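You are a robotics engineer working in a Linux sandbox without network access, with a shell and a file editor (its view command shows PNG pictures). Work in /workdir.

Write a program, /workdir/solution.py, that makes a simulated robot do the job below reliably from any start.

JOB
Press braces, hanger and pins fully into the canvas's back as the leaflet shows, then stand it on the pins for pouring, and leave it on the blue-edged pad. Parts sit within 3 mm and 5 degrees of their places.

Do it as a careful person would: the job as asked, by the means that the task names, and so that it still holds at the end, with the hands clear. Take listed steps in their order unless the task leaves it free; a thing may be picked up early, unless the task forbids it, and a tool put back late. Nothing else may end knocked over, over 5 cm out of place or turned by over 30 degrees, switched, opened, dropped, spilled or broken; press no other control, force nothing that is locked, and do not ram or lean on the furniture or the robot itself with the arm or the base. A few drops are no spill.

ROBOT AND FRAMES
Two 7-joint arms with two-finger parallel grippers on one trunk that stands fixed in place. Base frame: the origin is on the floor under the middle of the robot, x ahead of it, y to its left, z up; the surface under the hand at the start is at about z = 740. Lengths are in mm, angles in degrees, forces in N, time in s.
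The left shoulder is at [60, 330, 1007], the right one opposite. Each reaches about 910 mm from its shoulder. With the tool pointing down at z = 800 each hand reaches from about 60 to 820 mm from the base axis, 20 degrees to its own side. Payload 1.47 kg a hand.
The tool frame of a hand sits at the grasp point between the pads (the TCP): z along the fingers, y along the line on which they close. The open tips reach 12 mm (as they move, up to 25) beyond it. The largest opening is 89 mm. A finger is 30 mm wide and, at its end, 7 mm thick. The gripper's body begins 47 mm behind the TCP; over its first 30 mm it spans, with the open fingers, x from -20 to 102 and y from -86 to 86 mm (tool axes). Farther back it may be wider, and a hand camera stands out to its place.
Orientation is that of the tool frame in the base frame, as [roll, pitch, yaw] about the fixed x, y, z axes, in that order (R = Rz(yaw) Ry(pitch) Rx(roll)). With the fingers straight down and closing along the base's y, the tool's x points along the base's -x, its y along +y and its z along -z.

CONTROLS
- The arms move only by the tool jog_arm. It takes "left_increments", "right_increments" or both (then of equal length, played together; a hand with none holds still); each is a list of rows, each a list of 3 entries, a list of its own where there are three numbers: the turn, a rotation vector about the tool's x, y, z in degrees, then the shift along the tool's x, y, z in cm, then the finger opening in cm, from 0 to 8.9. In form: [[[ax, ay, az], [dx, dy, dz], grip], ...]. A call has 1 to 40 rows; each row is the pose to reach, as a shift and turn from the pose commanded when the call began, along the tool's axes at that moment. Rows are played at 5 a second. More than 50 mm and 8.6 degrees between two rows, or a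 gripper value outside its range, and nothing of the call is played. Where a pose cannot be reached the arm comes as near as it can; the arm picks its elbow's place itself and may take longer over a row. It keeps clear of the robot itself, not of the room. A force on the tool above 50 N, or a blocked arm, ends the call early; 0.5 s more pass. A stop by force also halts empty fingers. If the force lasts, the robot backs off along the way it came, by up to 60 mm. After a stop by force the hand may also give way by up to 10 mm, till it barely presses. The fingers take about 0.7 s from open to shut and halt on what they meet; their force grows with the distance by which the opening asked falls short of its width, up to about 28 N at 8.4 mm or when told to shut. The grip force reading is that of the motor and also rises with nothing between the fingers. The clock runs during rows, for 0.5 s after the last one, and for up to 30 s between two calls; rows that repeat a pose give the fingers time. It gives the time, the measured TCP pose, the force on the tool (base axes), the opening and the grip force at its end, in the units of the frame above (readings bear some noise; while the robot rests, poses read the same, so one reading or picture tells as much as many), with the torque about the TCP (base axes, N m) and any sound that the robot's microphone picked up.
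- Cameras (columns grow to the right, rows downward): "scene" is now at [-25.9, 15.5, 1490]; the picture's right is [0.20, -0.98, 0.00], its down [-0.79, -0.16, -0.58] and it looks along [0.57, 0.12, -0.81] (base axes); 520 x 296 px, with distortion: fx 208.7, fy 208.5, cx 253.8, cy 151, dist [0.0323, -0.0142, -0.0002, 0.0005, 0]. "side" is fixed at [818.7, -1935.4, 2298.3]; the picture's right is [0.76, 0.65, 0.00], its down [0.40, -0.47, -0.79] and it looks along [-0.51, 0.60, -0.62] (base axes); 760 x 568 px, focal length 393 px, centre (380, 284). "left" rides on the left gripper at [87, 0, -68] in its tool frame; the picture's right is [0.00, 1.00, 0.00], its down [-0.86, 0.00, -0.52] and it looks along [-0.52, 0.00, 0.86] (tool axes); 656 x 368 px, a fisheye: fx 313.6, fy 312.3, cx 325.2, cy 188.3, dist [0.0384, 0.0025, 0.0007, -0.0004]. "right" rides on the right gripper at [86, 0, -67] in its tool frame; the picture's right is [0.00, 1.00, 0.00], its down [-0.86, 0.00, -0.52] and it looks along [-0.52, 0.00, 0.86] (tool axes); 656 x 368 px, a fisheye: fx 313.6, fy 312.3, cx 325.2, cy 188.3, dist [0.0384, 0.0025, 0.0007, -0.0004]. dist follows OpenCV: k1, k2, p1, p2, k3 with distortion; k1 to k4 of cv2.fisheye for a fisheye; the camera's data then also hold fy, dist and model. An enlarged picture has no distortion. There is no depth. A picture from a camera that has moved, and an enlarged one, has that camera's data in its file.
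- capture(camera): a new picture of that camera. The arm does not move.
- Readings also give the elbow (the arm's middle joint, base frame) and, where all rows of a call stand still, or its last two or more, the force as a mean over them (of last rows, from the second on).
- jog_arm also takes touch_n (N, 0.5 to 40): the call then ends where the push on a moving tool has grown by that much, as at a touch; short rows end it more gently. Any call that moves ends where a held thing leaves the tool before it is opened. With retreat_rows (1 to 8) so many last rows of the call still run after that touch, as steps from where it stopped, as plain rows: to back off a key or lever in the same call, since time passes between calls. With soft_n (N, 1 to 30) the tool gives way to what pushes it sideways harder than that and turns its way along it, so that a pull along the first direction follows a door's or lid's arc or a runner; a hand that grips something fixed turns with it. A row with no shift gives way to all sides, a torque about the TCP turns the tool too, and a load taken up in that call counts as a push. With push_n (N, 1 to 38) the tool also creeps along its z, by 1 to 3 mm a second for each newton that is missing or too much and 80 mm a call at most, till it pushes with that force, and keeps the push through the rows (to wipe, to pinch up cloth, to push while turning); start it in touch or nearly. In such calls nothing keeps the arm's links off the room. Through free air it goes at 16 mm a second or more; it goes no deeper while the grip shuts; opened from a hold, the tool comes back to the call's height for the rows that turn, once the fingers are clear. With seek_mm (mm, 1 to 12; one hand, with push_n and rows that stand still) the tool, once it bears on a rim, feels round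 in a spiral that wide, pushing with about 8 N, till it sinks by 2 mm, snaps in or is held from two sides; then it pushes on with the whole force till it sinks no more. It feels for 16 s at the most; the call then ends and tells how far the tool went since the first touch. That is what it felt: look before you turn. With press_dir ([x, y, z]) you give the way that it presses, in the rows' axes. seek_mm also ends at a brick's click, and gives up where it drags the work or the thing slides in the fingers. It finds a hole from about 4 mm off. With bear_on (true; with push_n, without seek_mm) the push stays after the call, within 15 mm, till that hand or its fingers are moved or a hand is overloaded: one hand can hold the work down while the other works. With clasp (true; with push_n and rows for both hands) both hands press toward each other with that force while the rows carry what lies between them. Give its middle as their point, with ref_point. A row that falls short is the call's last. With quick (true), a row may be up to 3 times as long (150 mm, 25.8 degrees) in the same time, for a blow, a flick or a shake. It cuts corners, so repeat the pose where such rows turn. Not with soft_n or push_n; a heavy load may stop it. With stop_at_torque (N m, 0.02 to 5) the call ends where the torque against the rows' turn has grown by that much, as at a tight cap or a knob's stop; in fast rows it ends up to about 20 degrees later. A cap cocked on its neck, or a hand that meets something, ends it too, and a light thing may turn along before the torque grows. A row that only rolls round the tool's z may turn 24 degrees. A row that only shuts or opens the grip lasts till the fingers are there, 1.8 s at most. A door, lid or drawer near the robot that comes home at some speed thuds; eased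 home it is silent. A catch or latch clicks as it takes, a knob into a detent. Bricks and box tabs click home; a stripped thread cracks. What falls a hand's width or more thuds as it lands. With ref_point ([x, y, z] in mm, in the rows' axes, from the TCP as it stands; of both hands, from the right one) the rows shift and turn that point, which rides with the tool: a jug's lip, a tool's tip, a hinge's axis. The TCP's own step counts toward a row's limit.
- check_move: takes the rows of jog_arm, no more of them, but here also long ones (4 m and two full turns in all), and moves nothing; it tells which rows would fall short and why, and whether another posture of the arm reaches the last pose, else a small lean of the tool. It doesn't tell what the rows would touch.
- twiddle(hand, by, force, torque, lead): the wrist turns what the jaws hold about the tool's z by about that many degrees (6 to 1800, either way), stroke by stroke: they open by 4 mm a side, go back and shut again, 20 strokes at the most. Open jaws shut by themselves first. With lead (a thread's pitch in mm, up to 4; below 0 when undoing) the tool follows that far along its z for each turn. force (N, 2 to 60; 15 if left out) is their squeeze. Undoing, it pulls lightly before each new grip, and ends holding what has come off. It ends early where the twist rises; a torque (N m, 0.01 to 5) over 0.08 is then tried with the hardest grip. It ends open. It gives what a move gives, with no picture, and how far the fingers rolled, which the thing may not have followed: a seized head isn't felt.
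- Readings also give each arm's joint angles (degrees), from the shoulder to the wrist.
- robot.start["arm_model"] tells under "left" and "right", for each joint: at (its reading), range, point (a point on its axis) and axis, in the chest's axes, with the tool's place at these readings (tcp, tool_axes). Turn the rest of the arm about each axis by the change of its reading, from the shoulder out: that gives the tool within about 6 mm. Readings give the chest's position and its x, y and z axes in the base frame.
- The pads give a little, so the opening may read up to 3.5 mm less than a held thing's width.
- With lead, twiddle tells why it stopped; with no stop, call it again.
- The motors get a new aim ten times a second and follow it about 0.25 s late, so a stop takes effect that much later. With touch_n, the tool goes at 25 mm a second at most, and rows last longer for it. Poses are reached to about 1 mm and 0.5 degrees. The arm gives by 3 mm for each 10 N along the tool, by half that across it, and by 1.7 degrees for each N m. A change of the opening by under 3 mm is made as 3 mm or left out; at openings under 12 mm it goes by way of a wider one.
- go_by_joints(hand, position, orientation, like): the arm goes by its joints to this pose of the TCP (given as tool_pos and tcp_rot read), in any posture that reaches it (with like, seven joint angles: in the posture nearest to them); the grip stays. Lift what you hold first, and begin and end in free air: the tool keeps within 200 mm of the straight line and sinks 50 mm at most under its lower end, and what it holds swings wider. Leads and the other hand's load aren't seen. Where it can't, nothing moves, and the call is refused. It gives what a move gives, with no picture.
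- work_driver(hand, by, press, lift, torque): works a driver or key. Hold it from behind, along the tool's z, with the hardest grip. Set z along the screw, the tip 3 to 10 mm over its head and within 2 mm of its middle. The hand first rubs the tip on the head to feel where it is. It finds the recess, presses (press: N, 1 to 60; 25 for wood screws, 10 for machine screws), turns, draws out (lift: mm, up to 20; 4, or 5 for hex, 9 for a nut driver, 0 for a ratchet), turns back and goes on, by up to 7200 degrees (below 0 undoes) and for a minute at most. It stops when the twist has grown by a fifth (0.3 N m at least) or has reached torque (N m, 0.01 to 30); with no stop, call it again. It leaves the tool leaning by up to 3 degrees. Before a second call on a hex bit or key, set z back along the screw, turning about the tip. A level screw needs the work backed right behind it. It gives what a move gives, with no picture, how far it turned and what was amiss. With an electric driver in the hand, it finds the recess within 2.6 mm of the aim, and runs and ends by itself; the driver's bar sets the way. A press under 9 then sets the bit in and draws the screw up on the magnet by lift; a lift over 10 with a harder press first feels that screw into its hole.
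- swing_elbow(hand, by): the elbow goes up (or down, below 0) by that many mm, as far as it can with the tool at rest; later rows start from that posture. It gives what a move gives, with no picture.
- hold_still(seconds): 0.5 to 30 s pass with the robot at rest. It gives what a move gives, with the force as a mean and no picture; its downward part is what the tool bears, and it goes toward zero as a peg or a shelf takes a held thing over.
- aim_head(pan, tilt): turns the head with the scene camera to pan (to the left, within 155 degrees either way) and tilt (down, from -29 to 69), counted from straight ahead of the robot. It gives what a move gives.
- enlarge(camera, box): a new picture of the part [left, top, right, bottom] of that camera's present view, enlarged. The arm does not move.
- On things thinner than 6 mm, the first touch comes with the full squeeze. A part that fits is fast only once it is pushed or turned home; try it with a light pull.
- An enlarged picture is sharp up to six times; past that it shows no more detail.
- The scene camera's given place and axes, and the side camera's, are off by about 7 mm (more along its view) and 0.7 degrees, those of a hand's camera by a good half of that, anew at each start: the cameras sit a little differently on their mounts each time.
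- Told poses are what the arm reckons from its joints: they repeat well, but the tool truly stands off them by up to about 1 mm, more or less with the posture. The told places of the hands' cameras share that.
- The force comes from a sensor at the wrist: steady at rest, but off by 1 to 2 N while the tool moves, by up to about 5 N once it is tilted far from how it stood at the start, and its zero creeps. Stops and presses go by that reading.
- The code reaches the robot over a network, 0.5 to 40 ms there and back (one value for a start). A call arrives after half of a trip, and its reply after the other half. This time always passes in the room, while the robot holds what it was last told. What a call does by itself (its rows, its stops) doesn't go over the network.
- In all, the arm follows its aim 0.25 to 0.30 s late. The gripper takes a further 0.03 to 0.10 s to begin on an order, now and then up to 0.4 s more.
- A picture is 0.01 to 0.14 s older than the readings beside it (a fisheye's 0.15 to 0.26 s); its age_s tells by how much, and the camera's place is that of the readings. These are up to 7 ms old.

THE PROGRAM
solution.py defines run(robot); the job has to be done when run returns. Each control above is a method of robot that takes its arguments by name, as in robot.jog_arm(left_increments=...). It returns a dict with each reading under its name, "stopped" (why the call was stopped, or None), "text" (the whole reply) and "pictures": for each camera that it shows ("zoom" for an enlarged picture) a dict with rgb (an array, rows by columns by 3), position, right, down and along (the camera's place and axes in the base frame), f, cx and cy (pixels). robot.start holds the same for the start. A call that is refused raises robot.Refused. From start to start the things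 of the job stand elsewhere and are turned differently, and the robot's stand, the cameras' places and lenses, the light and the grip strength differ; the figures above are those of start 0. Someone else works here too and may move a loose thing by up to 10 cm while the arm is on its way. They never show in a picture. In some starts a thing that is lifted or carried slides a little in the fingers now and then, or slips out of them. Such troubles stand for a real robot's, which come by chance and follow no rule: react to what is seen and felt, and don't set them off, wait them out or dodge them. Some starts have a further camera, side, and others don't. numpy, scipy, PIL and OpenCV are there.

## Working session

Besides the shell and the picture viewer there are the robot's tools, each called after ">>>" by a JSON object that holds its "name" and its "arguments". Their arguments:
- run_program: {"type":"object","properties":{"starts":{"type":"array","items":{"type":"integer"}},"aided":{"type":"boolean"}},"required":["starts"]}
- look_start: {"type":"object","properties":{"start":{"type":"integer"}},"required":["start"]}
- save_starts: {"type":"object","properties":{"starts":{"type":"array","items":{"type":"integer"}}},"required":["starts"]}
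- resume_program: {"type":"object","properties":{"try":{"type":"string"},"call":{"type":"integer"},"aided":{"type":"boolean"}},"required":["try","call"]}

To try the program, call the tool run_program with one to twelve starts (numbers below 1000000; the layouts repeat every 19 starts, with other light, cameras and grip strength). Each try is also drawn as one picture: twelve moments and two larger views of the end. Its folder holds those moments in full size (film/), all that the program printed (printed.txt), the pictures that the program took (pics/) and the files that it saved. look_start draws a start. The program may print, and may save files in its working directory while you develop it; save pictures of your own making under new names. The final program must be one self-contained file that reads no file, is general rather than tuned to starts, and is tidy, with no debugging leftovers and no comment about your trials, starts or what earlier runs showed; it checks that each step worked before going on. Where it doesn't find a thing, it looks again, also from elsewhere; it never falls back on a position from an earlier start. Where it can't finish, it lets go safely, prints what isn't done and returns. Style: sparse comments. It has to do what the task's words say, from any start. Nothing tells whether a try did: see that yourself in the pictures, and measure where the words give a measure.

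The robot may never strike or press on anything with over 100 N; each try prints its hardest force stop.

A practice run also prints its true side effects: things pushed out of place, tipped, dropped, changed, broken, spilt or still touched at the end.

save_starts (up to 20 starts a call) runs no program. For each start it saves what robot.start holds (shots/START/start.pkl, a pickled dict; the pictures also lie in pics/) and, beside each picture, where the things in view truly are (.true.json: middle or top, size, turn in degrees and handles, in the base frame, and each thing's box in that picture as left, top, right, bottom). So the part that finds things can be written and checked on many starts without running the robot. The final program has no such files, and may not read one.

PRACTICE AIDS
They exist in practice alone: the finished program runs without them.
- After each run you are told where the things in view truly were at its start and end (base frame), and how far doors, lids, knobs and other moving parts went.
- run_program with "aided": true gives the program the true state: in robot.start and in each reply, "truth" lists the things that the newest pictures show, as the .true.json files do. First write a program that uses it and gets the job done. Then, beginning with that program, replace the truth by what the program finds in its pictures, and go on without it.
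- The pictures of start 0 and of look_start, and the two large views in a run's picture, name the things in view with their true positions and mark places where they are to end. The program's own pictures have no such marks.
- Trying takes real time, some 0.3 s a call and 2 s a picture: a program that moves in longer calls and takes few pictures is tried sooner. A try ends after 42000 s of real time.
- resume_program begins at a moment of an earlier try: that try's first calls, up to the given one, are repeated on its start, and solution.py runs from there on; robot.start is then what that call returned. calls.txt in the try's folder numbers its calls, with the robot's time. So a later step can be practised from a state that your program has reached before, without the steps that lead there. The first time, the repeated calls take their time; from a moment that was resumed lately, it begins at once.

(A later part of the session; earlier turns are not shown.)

```bash
cd /workdir && cat src/f_bench.py src/g_canvas.py src/g_press.py src/h_brace.py
```

```text
BARE, WHOLE = ('canvas',), ('canvas', 'fitted')


class Bench:
    """The hands, and what is known of the things on the table."""

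    def __init__(self, robot):
        self.robot, self.things = robot, {'mast': Box(Pose((-100, 0, 1150)), np.array([75, 75, 450]))}
        self.readings = dict(robot.start, snaps=0)
        self.left, self.right = (Hand(robot, side, self.things, self.readings) for side in ('left', 'right'))
        self.left.other, self.right.other = self.right, self.left
        self.pad = self.canvas = None
        self.scene_error = np.zeros(3)
        self.fitted, self.pins = {}, []

    @property
    def snaps(self):
        """How many snaps have been heard in the present step."""
        return self.readings['snaps']

    def boxes(self, but=()):
        return chosen(self.things, but)

    def forget(self, kind):
        for name in [name for name in self.things if name.startswith(kind)]:
            del self.things[name]

    def use(self, hand):
        """Takes the other hand out of the way."""
        hand.other.park()
        return hand

    def put_canvas(self, pose):
        self.canvas = pose
        self.things['canvas cloth'] = Box(pose @ Pose(-Z * (THICK - 1)), np.append(CANVAS, 1))
        for k in range(4):
            a, b = np.roll(CANVAS, k)
            bar = flat(0, 0, 0, 90 * k) @ Pose((0, b - BAR / 2, -THICK / 2))
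            self.things['canvas bar %d' % k] = Box(pose @ bar, np.array([a, BAR / 2, THICK / 2]))
        self.forget('fitted')
        for name, box in self.fitted.items():
            self.things['fitted ' + name] = Box(pose @ box.pose, box.half)

    def hide_fitted(self, picture, kinds, margin):
        for name, box in self.fitted.items():
            if name.startswith(kinds):
                picture.hide((self.canvas @ box.pose)(corners(box.half + margin)))

    def scene_pictures(self):
        """Pictures from the head with the arms out of the way, first as it stands and then turned about."""
        self.left.park()
        self.right.park()
        self.left.wait()
        for pan in (None, 0, 25, -25):
            if pan is not None:
                self.robot.aim_head(pan=pan, tilt=50)
                self.left.wait()
            picture = Picture(self.robot.enlarge(camera='scene', box=[120, 45, 390, 199])['pictures']['zoom'])
            picture.camera = picture.camera.moved(-self.scene_error)
            yield picture

    def spot_canvas(self, picture):
        score, pose = search([picture], Grid(flat(600, 50, BACK, 0), (420, 520), 4), FRAME, range(0, 180, 2))[0]
        return fit_outline([picture], pose, FRAME, (8, 4), step=8)[0] if score > 0.5 else None

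    def survey(self):
        for picture in self.scene_pictures():
            score, pad = find_pad(picture)
            canvas, leaflet = self.spot_canvas(picture), find_leaflet(picture, pad)
            dbg('pad', score, pad, 'canvas', canvas, 'leaflet', leaflet)  #DBG
            if score > 0.08 and canvas and leaflet:
                break
        else:
            raise Trouble('the pad, the canvas and the leaflet were not all found')
        self.pad = fit_outline([picture], pad, PAD_EDGES, (10, 5), step=10)[0]
        self.put_leaflet(leaflet)
        self.put_canvas(canvas)
        pictures = self.calibrate(self.left)
        if norm(canvas.p - self.canvas.p) < 45:
            self.scene_error = canvas.p - self.canvas.p
        self.put_leaflet(leaflet.moved(-self.scene_error))
        self.pad = fit_outline(pictures, self.pad.moved(-self.scene_error), PAD_EDGES, (14, 7, 3), step=10)[0]
        self.pad = flat(*self.pad.p, wrap(self.pad.yaw, 180))

    def put_leaflet(self, foot):
        self.things['leaflet'] = Box(foot @ SHEET @ Pose((0, SHEET_HALF[1], -20)), np.append(SHEET_HALF + 8, 28))

    def open_rings(self):
        return [ring for ring in RINGS if all(box_distance(box, ring) > 1 for box in self.fitted.values())]

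    def hanger_side(self, picture, pose):
        """How well the picture shows the hanger, or its holes, where they are on a canvas at that pose."""
        if 'hanger' in self.fitted:
            return fit_outline([picture], pose @ HANGER_SEAT, rectangle(*HANGER[:2]), (3, 1.2), (2, 2, *FIXED[2:]), 1.5)[1]
        return len(find_rings(picture, pose, 7, HANGER_HOLES)) / 2

    def see_canvas(self, hand):
        """Finds the canvas, which lies on its face, from above."""
        self.use(hand)
        if self.canvas.R[2, 2] < 0.9:
            self.put_canvas(flat(*self.canvas.p[:2], BACK, self.canvas.yaw))
        for attempt in range(4):
            hand.visit(self.canvas.p, 400 + 30 * (attempt % 2), off=2)
            hand.clear_view()
            picture = hand.look(self.canvas(corners(np.append(CANVAS, 0))), 25 + 40 * attempt)
            score, pose = search([picture], Grid(Pose(self.canvas.p), 360, 3), FRAME, range(0, 180, 2))[0]
            pose, _ = fit_outline([picture], pose, FRAME, (6, 3), step=6)
            ways = [pose, pose @ flat(0, 0, 0, 180)]
            sides = [self.hanger_side(picture, way) + 0.05 * way.R[:, 0] @ self.canvas.R[:, 0] for way in ways]
            dbg('canvas', score, pose, sides)  #DBG
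            if score > 0.45 and back_up(picture, pose):
                pose, centred = ways[np.argmax(sides)], norm(pose.p - self.canvas.p) < 60
                sights = find_rings(picture, pose, 7, self.open_rings())
                self.put_canvas(fit_rings(sights, pose) if len(sights) > 2 else pose)
                dbg('   ->', self.canvas, true(self.robot, 'pouring canvas'))  #DBG
                if centred and (np.ptp(sides) > 0.2 or attempt > 1):
                    return picture
            elif not hand.load:
                self.put_canvas(next(filter(None, map(self.spot_canvas, self.scene_pictures())), self.canvas))
        raise Trouble('the canvas was not found')

    def check_canvas(self, picture):
        """Corrects the canvas's place from a close picture; tells whether it was there."""
        self.hide_fitted(picture, ('pin', 'hanger'), 3)
        edges = FRAME + 3 * POCKETS + [edge for brace in (LONG, SHORT) if brace.name in self.fitted
                                       for edge in brace.seat(rectangle(*brace.half[:2]))]
        shifts = [(x, y, 0) for x in (0, -4, 4) for y in (0, -4, 4)]
        pose, share = refit([picture], self.canvas, edges, shifts, (3, 1.5, 1), (4, 4, 0.01, 0.01, 0.01, 1.5), 2.5)
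        each_way = [fit_outline([picture], pose, [(a, b) for a, b in edges if abs(a[k] - b[k]) > 1], (1,), FIXED, 1.5)[1]
                    for k in (0, 1)]
        dbg('check canvas', pose, share, np.round(each_way, 2))  #DBG
        found = share > 0.4 and min(each_way) > 0.25
        if found:
            self.put_canvas(pose)
        return found

    def check_holes(self, picture, holes):
        """Corrects the canvas's place so that these holes lie where a close picture shows them."""
        if not self.check_canvas(picture):
            return False
        found = [(hole, find_ring(picture, self.canvas(hole), 4)) for hole in holes]
        shifts = [picture.on_level(uv, BACK) - self.canvas(hole) for hole, uv in found if uv is not None]
        dbg('holes', shifts)  #DBG
        if shifts:
            self.put_canvas(self.canvas.moved(np.mean(shifts, 0)))
        return bool(shifts)

    def calibrate(self, hand):
        """Learns the camera's seat on the hand from the canvas's rings."""
        for _ in range(3):
            pictures = [self.see_canvas(hand)]
            sights, canvas = find_rings(pictures[0], self.canvas, 7, RINGS), self.canvas
            near = min(canvas(PIN_HOLES), key=lambda p: abs(norm(p - hand.shoulder) - 560))
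            for target, distance, azimuth, slant, margin in (
                    (canvas.p, 330, 80, 0, 220), (near, 170, 80, 0, 25), (near, 170, 0, 30, 25),
                    (near, 170, -80, 0, 25), (canvas.p, 330, -80, 0, 220), (canvas.p, 330, 0, 30, 220)):
                options = [(a, s) for a in (1, 0.75, 0.5, 0.25) for s in (0, 15, 30, -15, -30)]
                hand.begin([[hand.viewpoint(target, distance, bearing(target - hand.shoulder) + a * azimuth, slant + s, 5)]
                            for a, s in options], [3 - 3 * a + abs(s) / 15 for a, s in options], fingers=True)
                pictures.append(hand.look(target, margin))
                sights += find_rings(pictures[-1], canvas, 13, RINGS)
                hand.correction, canvas, agreeing = fit_camera(sights, canvas)
            dbg('calibration', len(sights), hand.correction, canvas, agreeing)  #DBG
            if agreeing >= max(15, 0.8 * len(sights)):
                self.put_canvas(canvas)
                return pictures
            hand.correction = Pose()
        raise Trouble('the %s camera could not be measured' % hand.side)

    def scan(self, hand, area):
        """Pictures from above that show each place of an area of the table twice."""
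        self.use(hand)
        a, b = area.half
        pictures = []
        for x, distance, half in ((-0.46 * a, 320, 0.63 * a), (0.46 * a, 320, 0.63 * a), (0, 430, a)):
            hand.visit(area.pose((x, 0, 0)), distance, off=2)
            hand.clear_view()
            pictures.append(hand.look(area.pose((x, 0, 0) + corners((half, b, 0)))))
            self.hide_fitted(pictures[-1], 'pin', 4)
        return pictures

    def areas(self, side):
        """Where to look for things that belong to one side of the pad: there first, then everywhere else."""
        for y, b in ((340 * side, 200), (0, 250), (600 * side, 150), (-340 * side, 200)):
            middle = self.pad @ Pose((10, y, 0))
            if abs(middle.p[1]) < 800:
                yield self.left if middle.p[1] > 100 else self.right, Box(middle, (270, b))

    def see_brace(self, brace):
        self.things.pop(brace.name, None)
        for hand, area in self.areas(1):
            for shift, distance in ((0, 440), (-100, 380), (100, 380)):
                self.use(hand).visit(area.pose((shift, 0, 0)), distance, off=2)
                hand.clear_view()
                picture = hand.look(area.pose(corners((*area.half, 0))))
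                pose, share = find_brace(picture, brace, Grid(area.pose.moved(25 * Z), area.half, 2))
                if share > 0.65:
                    dbg('   ->', pose, true(self.robot, brace.name))  #DBG
                    self.things[brace.name] = Box(pose @ Pose(-Z * brace.half[2]), brace.half)
                    self.things.setdefault('rest of ' + brace.name, Box(flat(*pose.p[:2], TABLE + 9, pose.yaw), (112, 28, 9)))
                    return pose
        raise Trouble('the %s was not found' % brace.name)

    def see_small_parts(self):
        """Looks over one area after another, notes the loose pins and their block, and yields the pictures."""
        self.put_pins([])
        for k, (hand, area) in enumerate(self.areas(-1)):
            pictures = self.scan(hand, area)
            block = find_block(pictures, area) if k == 0 else None
            if block:
                self.things['block'] = Box(block @ Pose(-Z * BLOCK[2]), BLOCK)
            known = [box.pose.p for name, box in self.things.items() if name.startswith(('loose pin', 'fitted pin'))]
            self.put_pins(self.pins + [p for p in find_pins(pictures, area) if all(norm(pin_middle(p) - k) > 15 for k in known)])
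            yield hand, area, pictures

    def put_pins(self, pins):
        self.pins = pins
        self.forget('loose pin')
        for k, pin in enumerate(pins):
            self.things['loose pin %d' % k] = Box(Pose(pin_middle(pin), pin.R), (9.5, 9.5, PIN_HEIGHT / 2))


def pinch(place, R, gap, depth):
    """The tool pose whose fingertips, at that gap, reach by depth past a place between them."""
    return Pose(place + R[:, 2] * (depth - tip(gap)), R)


def bar_grip(bar, offset, azimuth, lean=0.0):
    """A grip from above across one of the canvas's four bars, in the canvas's frame."""
    place = (offset, CANVAS[1 - bar % 2] - BAR / 2, 3.5 - THICK + 15 * np.sin(np.radians(abs(lean))))
    return flat(0, 0, 0, 90 * bar) @ pinch(np.array(place), tool_axes(azimuth, lean), BAR, 0)


def take_bar(bench, hand, grip, put_back):
    """Grips the canvas, starting from above the grip."""
    hand.grip(BAR + 18)
    before = bench.canvas
    if not bench.check_canvas(hand.look(before(grip.p + 15 * grip.R[:, 2]), 130)) or bench.canvas.apart(before)[0] > 5:
        raise Trouble('the canvas is not where it was')
    pose = bench.canvas @ grip
    hand.go(pose.moved(20 * Z))
    if hand.feel(pose) > 3:
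        raise Trouble('the fingers met something over the canvas')
    hand.take('canvas', BAR, put_back)


def clear_place(bench, yaw, cost):
    """The cheapest place on the pad for the canvas at that yaw that keeps well clear of other things."""
    rim = along_edges(rectangle(*CANVAS, -8), 15)[0]
    boxes = bench.boxes(but=WHOLE)
    nearest = np.abs(PIN_HOLES @ turn(Z, yaw)[0]).max() + 5 - PAD[0]

    def badness(pose):
        room = min(box_distance(box, pose(rim)).min() for box in boxes)
        return max(0, 40 - room) + 10 * max(0, 18 - room) + cost(pose)

    return min((bench.pad @ flat(x, y, THICK, yaw) for x in np.arange(nearest, 1, 10) for y in range(-100, 61, 10)), key=badness)


def work_place(bench, yaw):
    def cost(pose):
        far = np.linalg.norm((pose(PIN_HOLES) - bench.right.shoulder)[:, :2], axis=1).max()
        return max(0, far - 800) / 4 + abs(pose.p[0] - 520) / 20 + abs(pose.p[1] - bench.pad.p[1]) / 20

    return clear_place(bench, yaw, cost)


def carry_canvas(bench, goal):
    """Lifts the canvas by a bar and lays it at the goal; tells whether a hand could do that in one go."""
    start, lift = bench.canvas, 38 * Z
    swing = np.append(bench.pad((-70, 0, 0))[0], goal.p[1:]) + lift
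    twist = wrap(goal.yaw - start.yaw)
    paths = []
    for angle in [twist] + [twist - np.sign(twist) * 360] * (abs(twist) > 150):
        turning = [flat(*swing, start.yaw + a) for a in np.linspace(0, angle, 7)] if abs(angle) > 12 else []
        paths.append([start.moved(60 * Z), start, start.moved(lift), *turning, goal.moved(lift), goal])
    grips = [(bar_grip(bar, s * offset, azimuth, lean), bar % 2 + offset / 50 + abs(lean) / 8)
             for bar in range(4) for offset in ((46, 85), (34, 65))[bar % 2] for s in (1, -1)
             for azimuth in (0, 180) for lean in (0, 15, -15)]
    boxes = bench.boxes(but=BARE)
    options = [(path, grip, cost) for path in paths for grip, cost in grips
               if finger_room([start @ grip, goal @ grip], BAR + 18, boxes).min() > 2]
    for hand in (bench.left, bench.right):
        found = hand.plan([[pose @ grip for pose in path] for path, grip, _ in options], [o[2] for o in options],
                          BAR + 18, skip=WHOLE)
        if found:
            break
    else:
        return False
    path, grip, _ = options[found.number]
    bench.use(hand).travel(path[0] @ grip, found.posture)
    take_bar(bench, hand, grip, lambda: hand.feel(Pose(np.append(hand.pose.p[:2], (start @ grip).p[2]), hand.pose.R), 8))
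    hand.go(*[pose @ grip for pose in path[2:-1]], (goal @ grip).moved(8 * Z), speed=100, spin=25)
    hand.feel(goal @ grip, 8)
    bench.put_canvas(goal)
    hand.grip(BAR + 18)
    hand.go(hand.pose.moved(60 * Z))
    return True


def lay_out_canvas(bench, yaw=90, leeway=15):
    """Brings the canvas to where both hands reach it, lying across in front of the robot."""
    goal = work_place(bench, yaw)
    for _ in range(4):
        bench.see_canvas(bench.left)
        length, angle = bench.canvas.apart(goal)
        dbg('lay out', goal, length, angle)  #DBG
        if length < leeway and angle < leeway / 4:
            return
        stops = sorted((work_place(bench, yaw + a) for a in (90, -90)), key=lambda stop: bench.canvas.apart(stop)[1])
        if not any(carry_canvas(bench, stop) for stop in [goal] + stops):
            break
    raise Trouble('the canvas could not be laid out')


def lowest_finger(pose, gap):
    balls = finger_balls(gap)
    return (pose(balls[:, :3])[:, 2] - balls[:, 3]).min()


def cramped(bench, pose, gap, name):
    """The cost of bringing the open fingers down to a pose round the named thing; high where they would touch."""
    room = finger_room([pose.moved(z * Z) for z in (0, 8, 18)], gap, bench.boxes(but=(name, 'canvas cloth'))).min()
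    return max(0, 6 - room) / 2 if room > 1 and lowest_finger(pose, gap) > TABLE + 0.5 else 99


def approach(bench, hand, options):
    """Brings the hand over the cheapest grip that it has room for and can reach; tells that option.

    An option is the thing's name and pose, the grip in its frame, the width gripped and a cost.
    """
    options = [(cost + crowding, (name, pose, grip, width)) for name, pose, grip, width, cost in options
               for crowding in [cramped(bench, pose @ grip, width + 9, name)] if crowding < 20]
    options.sort(key=lambda option: option[0])
    for batch in (options[:25], options[25:200]):
        ways = [[(pose @ grip).moved(z * Z) for z in (70, 0)] for _, (_, pose, grip, _) in batch]
        found = batch and hand.plan(ways, [cost for cost, _ in batch], batch[0][1][3] + 9)
        if found:
            bench.use(hand).travel(ways[found.number][0], found.posture)
            return batch[found.number][1]
    return None


def pinch_at(hand, pose, width, name):
    """Lowers the open fingers round a thing and shuts them on it."""
    def put_back():
        hand.begin([[pose.moved(45 * Z)]])
        hand.feel(pose, 4)

    hand.go(pose.moved(20 * Z))
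    hand.settle(pose.moved(20 * Z), 1)
    if hand.feel(pose, 4) > 2.5:
        raise Trouble('the fingers met something over the ' + name)
    hand.take(name, width, put_back)


def put_aside(bench, hand, points, pitches=(0,)):
    """Lays a small thing, whose outermost points are given in the tool's frame, on a free spot that is easy to reach.

    The hand is turned by one of the pitches about the line on which it closes.
    """
    spots = bench.pad([(x, y, 0) for x in range(-150, 121, 15) for y in range(-440, 100, 15)])
    room = np.min([box_distance(box, spots + 10 * Z) for box in bench.boxes()], 0)
    cost = np.maximum(0, 75 - room) / 8 + np.abs(np.linalg.norm((spots - bench.right.shoulder)[:, :2], axis=1) - 470) / 60
    options = [(k, a, pitch) for k in np.argsort(cost)[:36:6] for a in (0, 50, -50, 100, -100) for pitch in pitches]
    poses = []
    for k, a, pitch in options:
        R = turn(Z, a) @ hand.pose.R @ turn(Y, pitch)
        thing = points @ R.T
        poses.append(Pose(spots[k] - np.append(thing.mean(0)[:2], thing[:, 2].min()), R))
    pose = poses[hand.begin([[p.moved(50 * Z), p] for p in poses], [cost[k] + abs(a) / 100 for k, a, _ in options])]
    hand.go(pose.moved(15 * Z))
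    hand.feel(pose.moved(0.5 * Z), 3)
    hand.release(50)


def fingertips_at(place, azimuth, lean):
    """The pose of a shut hand that bears on a place from above."""
    return Pose(place, tool_axes(azimuth, lean)) @ Pose((13 * np.sign(lean), 0, -tip(0) - 2 * np.tan(np.radians(abs(lean)))))


def bring_fingertips(bench, place, skip):
    """Brings a shut hand over a place, as upright as can be; tells the hand, its azimuth and its lean."""
    for leans in ((0,), (5, 10), (16, 24)):
        options = [(a, lean) for lean in leans for a in (0, -40, 40, -80, 80)]
        for hand in sorted((bench.left, bench.right), key=lambda h: norm(h.pose.p - place) + 2 * norm(h.shoulder - place)):
            out = bearing(place - hand.shoulder)
            poses = [fingertips_at(place, out + a, lean) for a, lean in options]
            found = hand.plan([[pose.moved(40 * Z), pose.moved(-12 * Z)] for pose in poses],
                              [lean / 4 + abs(a) / 200 for a, lean in options], 0, skip)
            if found:
                bench.use(hand).travel(poses[found.number].moved(40 * Z), found.posture)
                return hand, out + options[found.number][0], options[found.number][1]
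    raise Trouble('no hand reaches the place to press')


def press(bench, spot, name):
    """Presses on a spot, given in the canvas's frame, ever harder until the part snaps home; tells how proud it stands."""
    for _ in range(3):
        hand, azimuth, lean = bring_fingertips(bench, bench.canvas(spot), ('canvas', 'fitted ' + name))
        hand.grip(0)
        if bench.check_canvas(hand.look(bench.canvas(spot), 130)):
            break
        bench.see_canvas(hand)
    else:
        raise Trouble('the canvas is not where it was')
    pose = fingertips_at(bench.canvas(spot), azimuth, lean)
    hand.go(pose.moved(15 * Z))
    if hand.move(pose.moved(-5 * Z), speed=20, touch_n=4):
        dbg('press', hand.side, lean, name, spot, hand.pose.p[2] - pose.p[2])  #DBG
        for force in (12, 22, 30, 38, 38):
            if force == 12 or not bench.snaps:
                hand.push(force, [hand.pose] * 10, soft_n=1)
                dbg('   ', force, hand.force, hand.pose.p - pose.p, bench.snaps)  #DBG
    proud = hand.pose.p[2] - pose.p[2]
    hand.ease_off()
    hand.go(pose.moved(40 * Z))
    return proud


def fit(bench, name, lay, spots, box):
    """Lays a part in its seat, unless it lies there already, and presses it until it is heard to snap home."""
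    if name not in bench.fitted and not bench.snaps:
        lay()
    bench.fitted[name] = box
    bench.put_canvas(bench.canvas)
    for spot in spots:
        proud = press(bench, spot, name)
        if bench.snaps:
            return
        if proud < -3.5:
            break
    del bench.fitted[name]
    bench.put_canvas(bench.canvas)
    raise Trouble('the %s did not snap home' % name)


def wiggle(hand, part, force, radius, twist=0.0):
    """Bears down lightly while the held part goes round a widening spiral, so that it drops into its seat."""
    here = hand.pose
    angles, radii = 0.8 * np.arange(39), np.linspace(0.3, 1, 39)
    hand.push(force, [here.swung(turn(Z, twist * r * np.sin(1.7 * a)), part).moved(radius * r * heading(np.degrees(a)))
                      for a, r in zip(angles, radii)] + [here])


def brace_in_view(brace):
    """The edges of a brace's end, and of its sides near that end."""
    a, b, _ = brace.half - 0.15
    return [((a, -b, 0), (a, b, 0))] * 4 + [((a, y, 0), (a - 150, y, 0)) for y in (b, -b)]


def pick_brace(bench, brace):
    """Picks the brace up and brings it over its seat; tells its pose in the hand, and the seat."""
    hand, gap = bench.left, 2 * brace.half[1]
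    lying = bench.see_brace(brace)
    grip = pinch(np.array([brace.half[0] - 70, 0, -8.0]), tool_axes(0), gap, 0)
    ways, ends = [], []
    for start in (lying, lying @ flat(0, 0, 0, 180)):
        for seat in (brace.seat, brace.seat @ flat(0, 0, 0, 180)):
            goal = bench.canvas @ seat
            high = max(start.p[2], BACK + 12) + 22
            near = flat(goal.p[0], start.p[1], high, start.yaw)
            over = flat(*goal.p[:2], high, goal.yaw)
            path = [start.moved(45 * Z), start, flat(*start.p[:2], high, start.yaw), near]
            ways.append([pose @ grip for pose in path + [near.toward(over, k / 5) for k in range(1, 6)] + [goal]])
            ends.append((start, seat))
    k = bench.use(hand).begin(ways, gap=gap + 14)
    (start, seat), way = ends[k], ways[k]
    hand.grip(gap + 14)
    picture = hand.look(start([(brace.half[0] + 15, 0, 0), (brace.half[0] - 130, 0, 0)]), 25)
    seen, share = fit_outline([picture], start, brace_in_view(brace), (4, 2, 1), (4, 3, 3, 0.01, 0.5, 1), 2)
    dbg('pick', start, seen, share)  #DBG
    if share < 0.6:
        raise Trouble('the %s is not where it was' % brace.name)
    pinch_at(hand, seen @ grip, gap, brace.name)
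    held = hand.pose.inv() @ seen
    del bench.things[brace.name]
    hand.go(*way[2:-1], speed=120, spin=30)
    return held, seat


def aim_brace(bench, hand, brace, held, seat):
    """Looks at the held brace and the pocket under its end together; tells its pose in the hand."""
    for attempt in range(2):
        goal = bench.canvas @ seat
        hand.go(goal @ Pose((brace.half[0] + 5 - hand.mount.p[0], 0, 62), tool_axes(0)))
        picture = hand.look(goal([(brace.half[0] + 30, 0, 0), (0, 0, 0)]), 25)
        seen, share = refit([picture], hand.pose @ held, brace_in_view(brace), [(x, 0, 0) for x in (0, -6, 6)],
                            (3, 1.5, 0.8), (5, 1, 1, 0.01, 1, 0.5), 2)
        dbg('held', hand.pose.inv() @ seen, share)  #DBG
        if share < 0.6:
            raise Trouble('the %s has shifted in the fingers' % brace.name)
        held = hand.pose.inv() @ seen
        picture.hide(seen(corners(brace.half + (2, 2, 1)) - Z * brace.half[2]))
        if bench.check_canvas(picture):
            return held
        bench.see_canvas(hand)
    raise Trouble('the pockets for the %s were not found' % brace.name)


def lay_brace(bench, brace):
    hand = bench.left
    held, seat = pick_brace(bench, brace)

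    def height():
        return (hand.pose @ held).p[2] - BACK

    for _ in range(5):
        held = aim_brace(bench, hand, brace, held, seat)
        goal = bench.canvas @ seat @ held.inv()
        hand.go(goal.moved(15 * Z))
        hand.settle(goal.moved(15 * Z), 2)
        hand.feel(goal.moved(2 * Z), 4)
        dbg('lay', height(), hand.read('torque'))  #DBG
        if height() > 3.5:
            wiggle(hand, bench.canvas.p, 5, 2.2, 1.1)
            dbg('wiggled', height(), hand.read('torque'))  #DBG
        if height() < 4.5:
            hand.push(8, [hand.pose] * 5)
            hand.push(1, [hand.pose] * 4)
            hand.release(35)
            return bench.see_canvas(hand)
        hand.go(hand.pose.moved(20 * Z), speed=50)
    raise Trouble('the %s did not go into its pockets' % brace.name)


def fit_brace(bench, brace):
    reach = brace.half[0] - 25
    fit(bench, brace.name, lambda: lay_brace(bench, brace), brace.seat([(x, 0, 0) for x in (28 * (brace is LONG), reach, -reach)]),
        Box(brace.seat @ Pose(-Z * brace.half[2]), brace.half))
```

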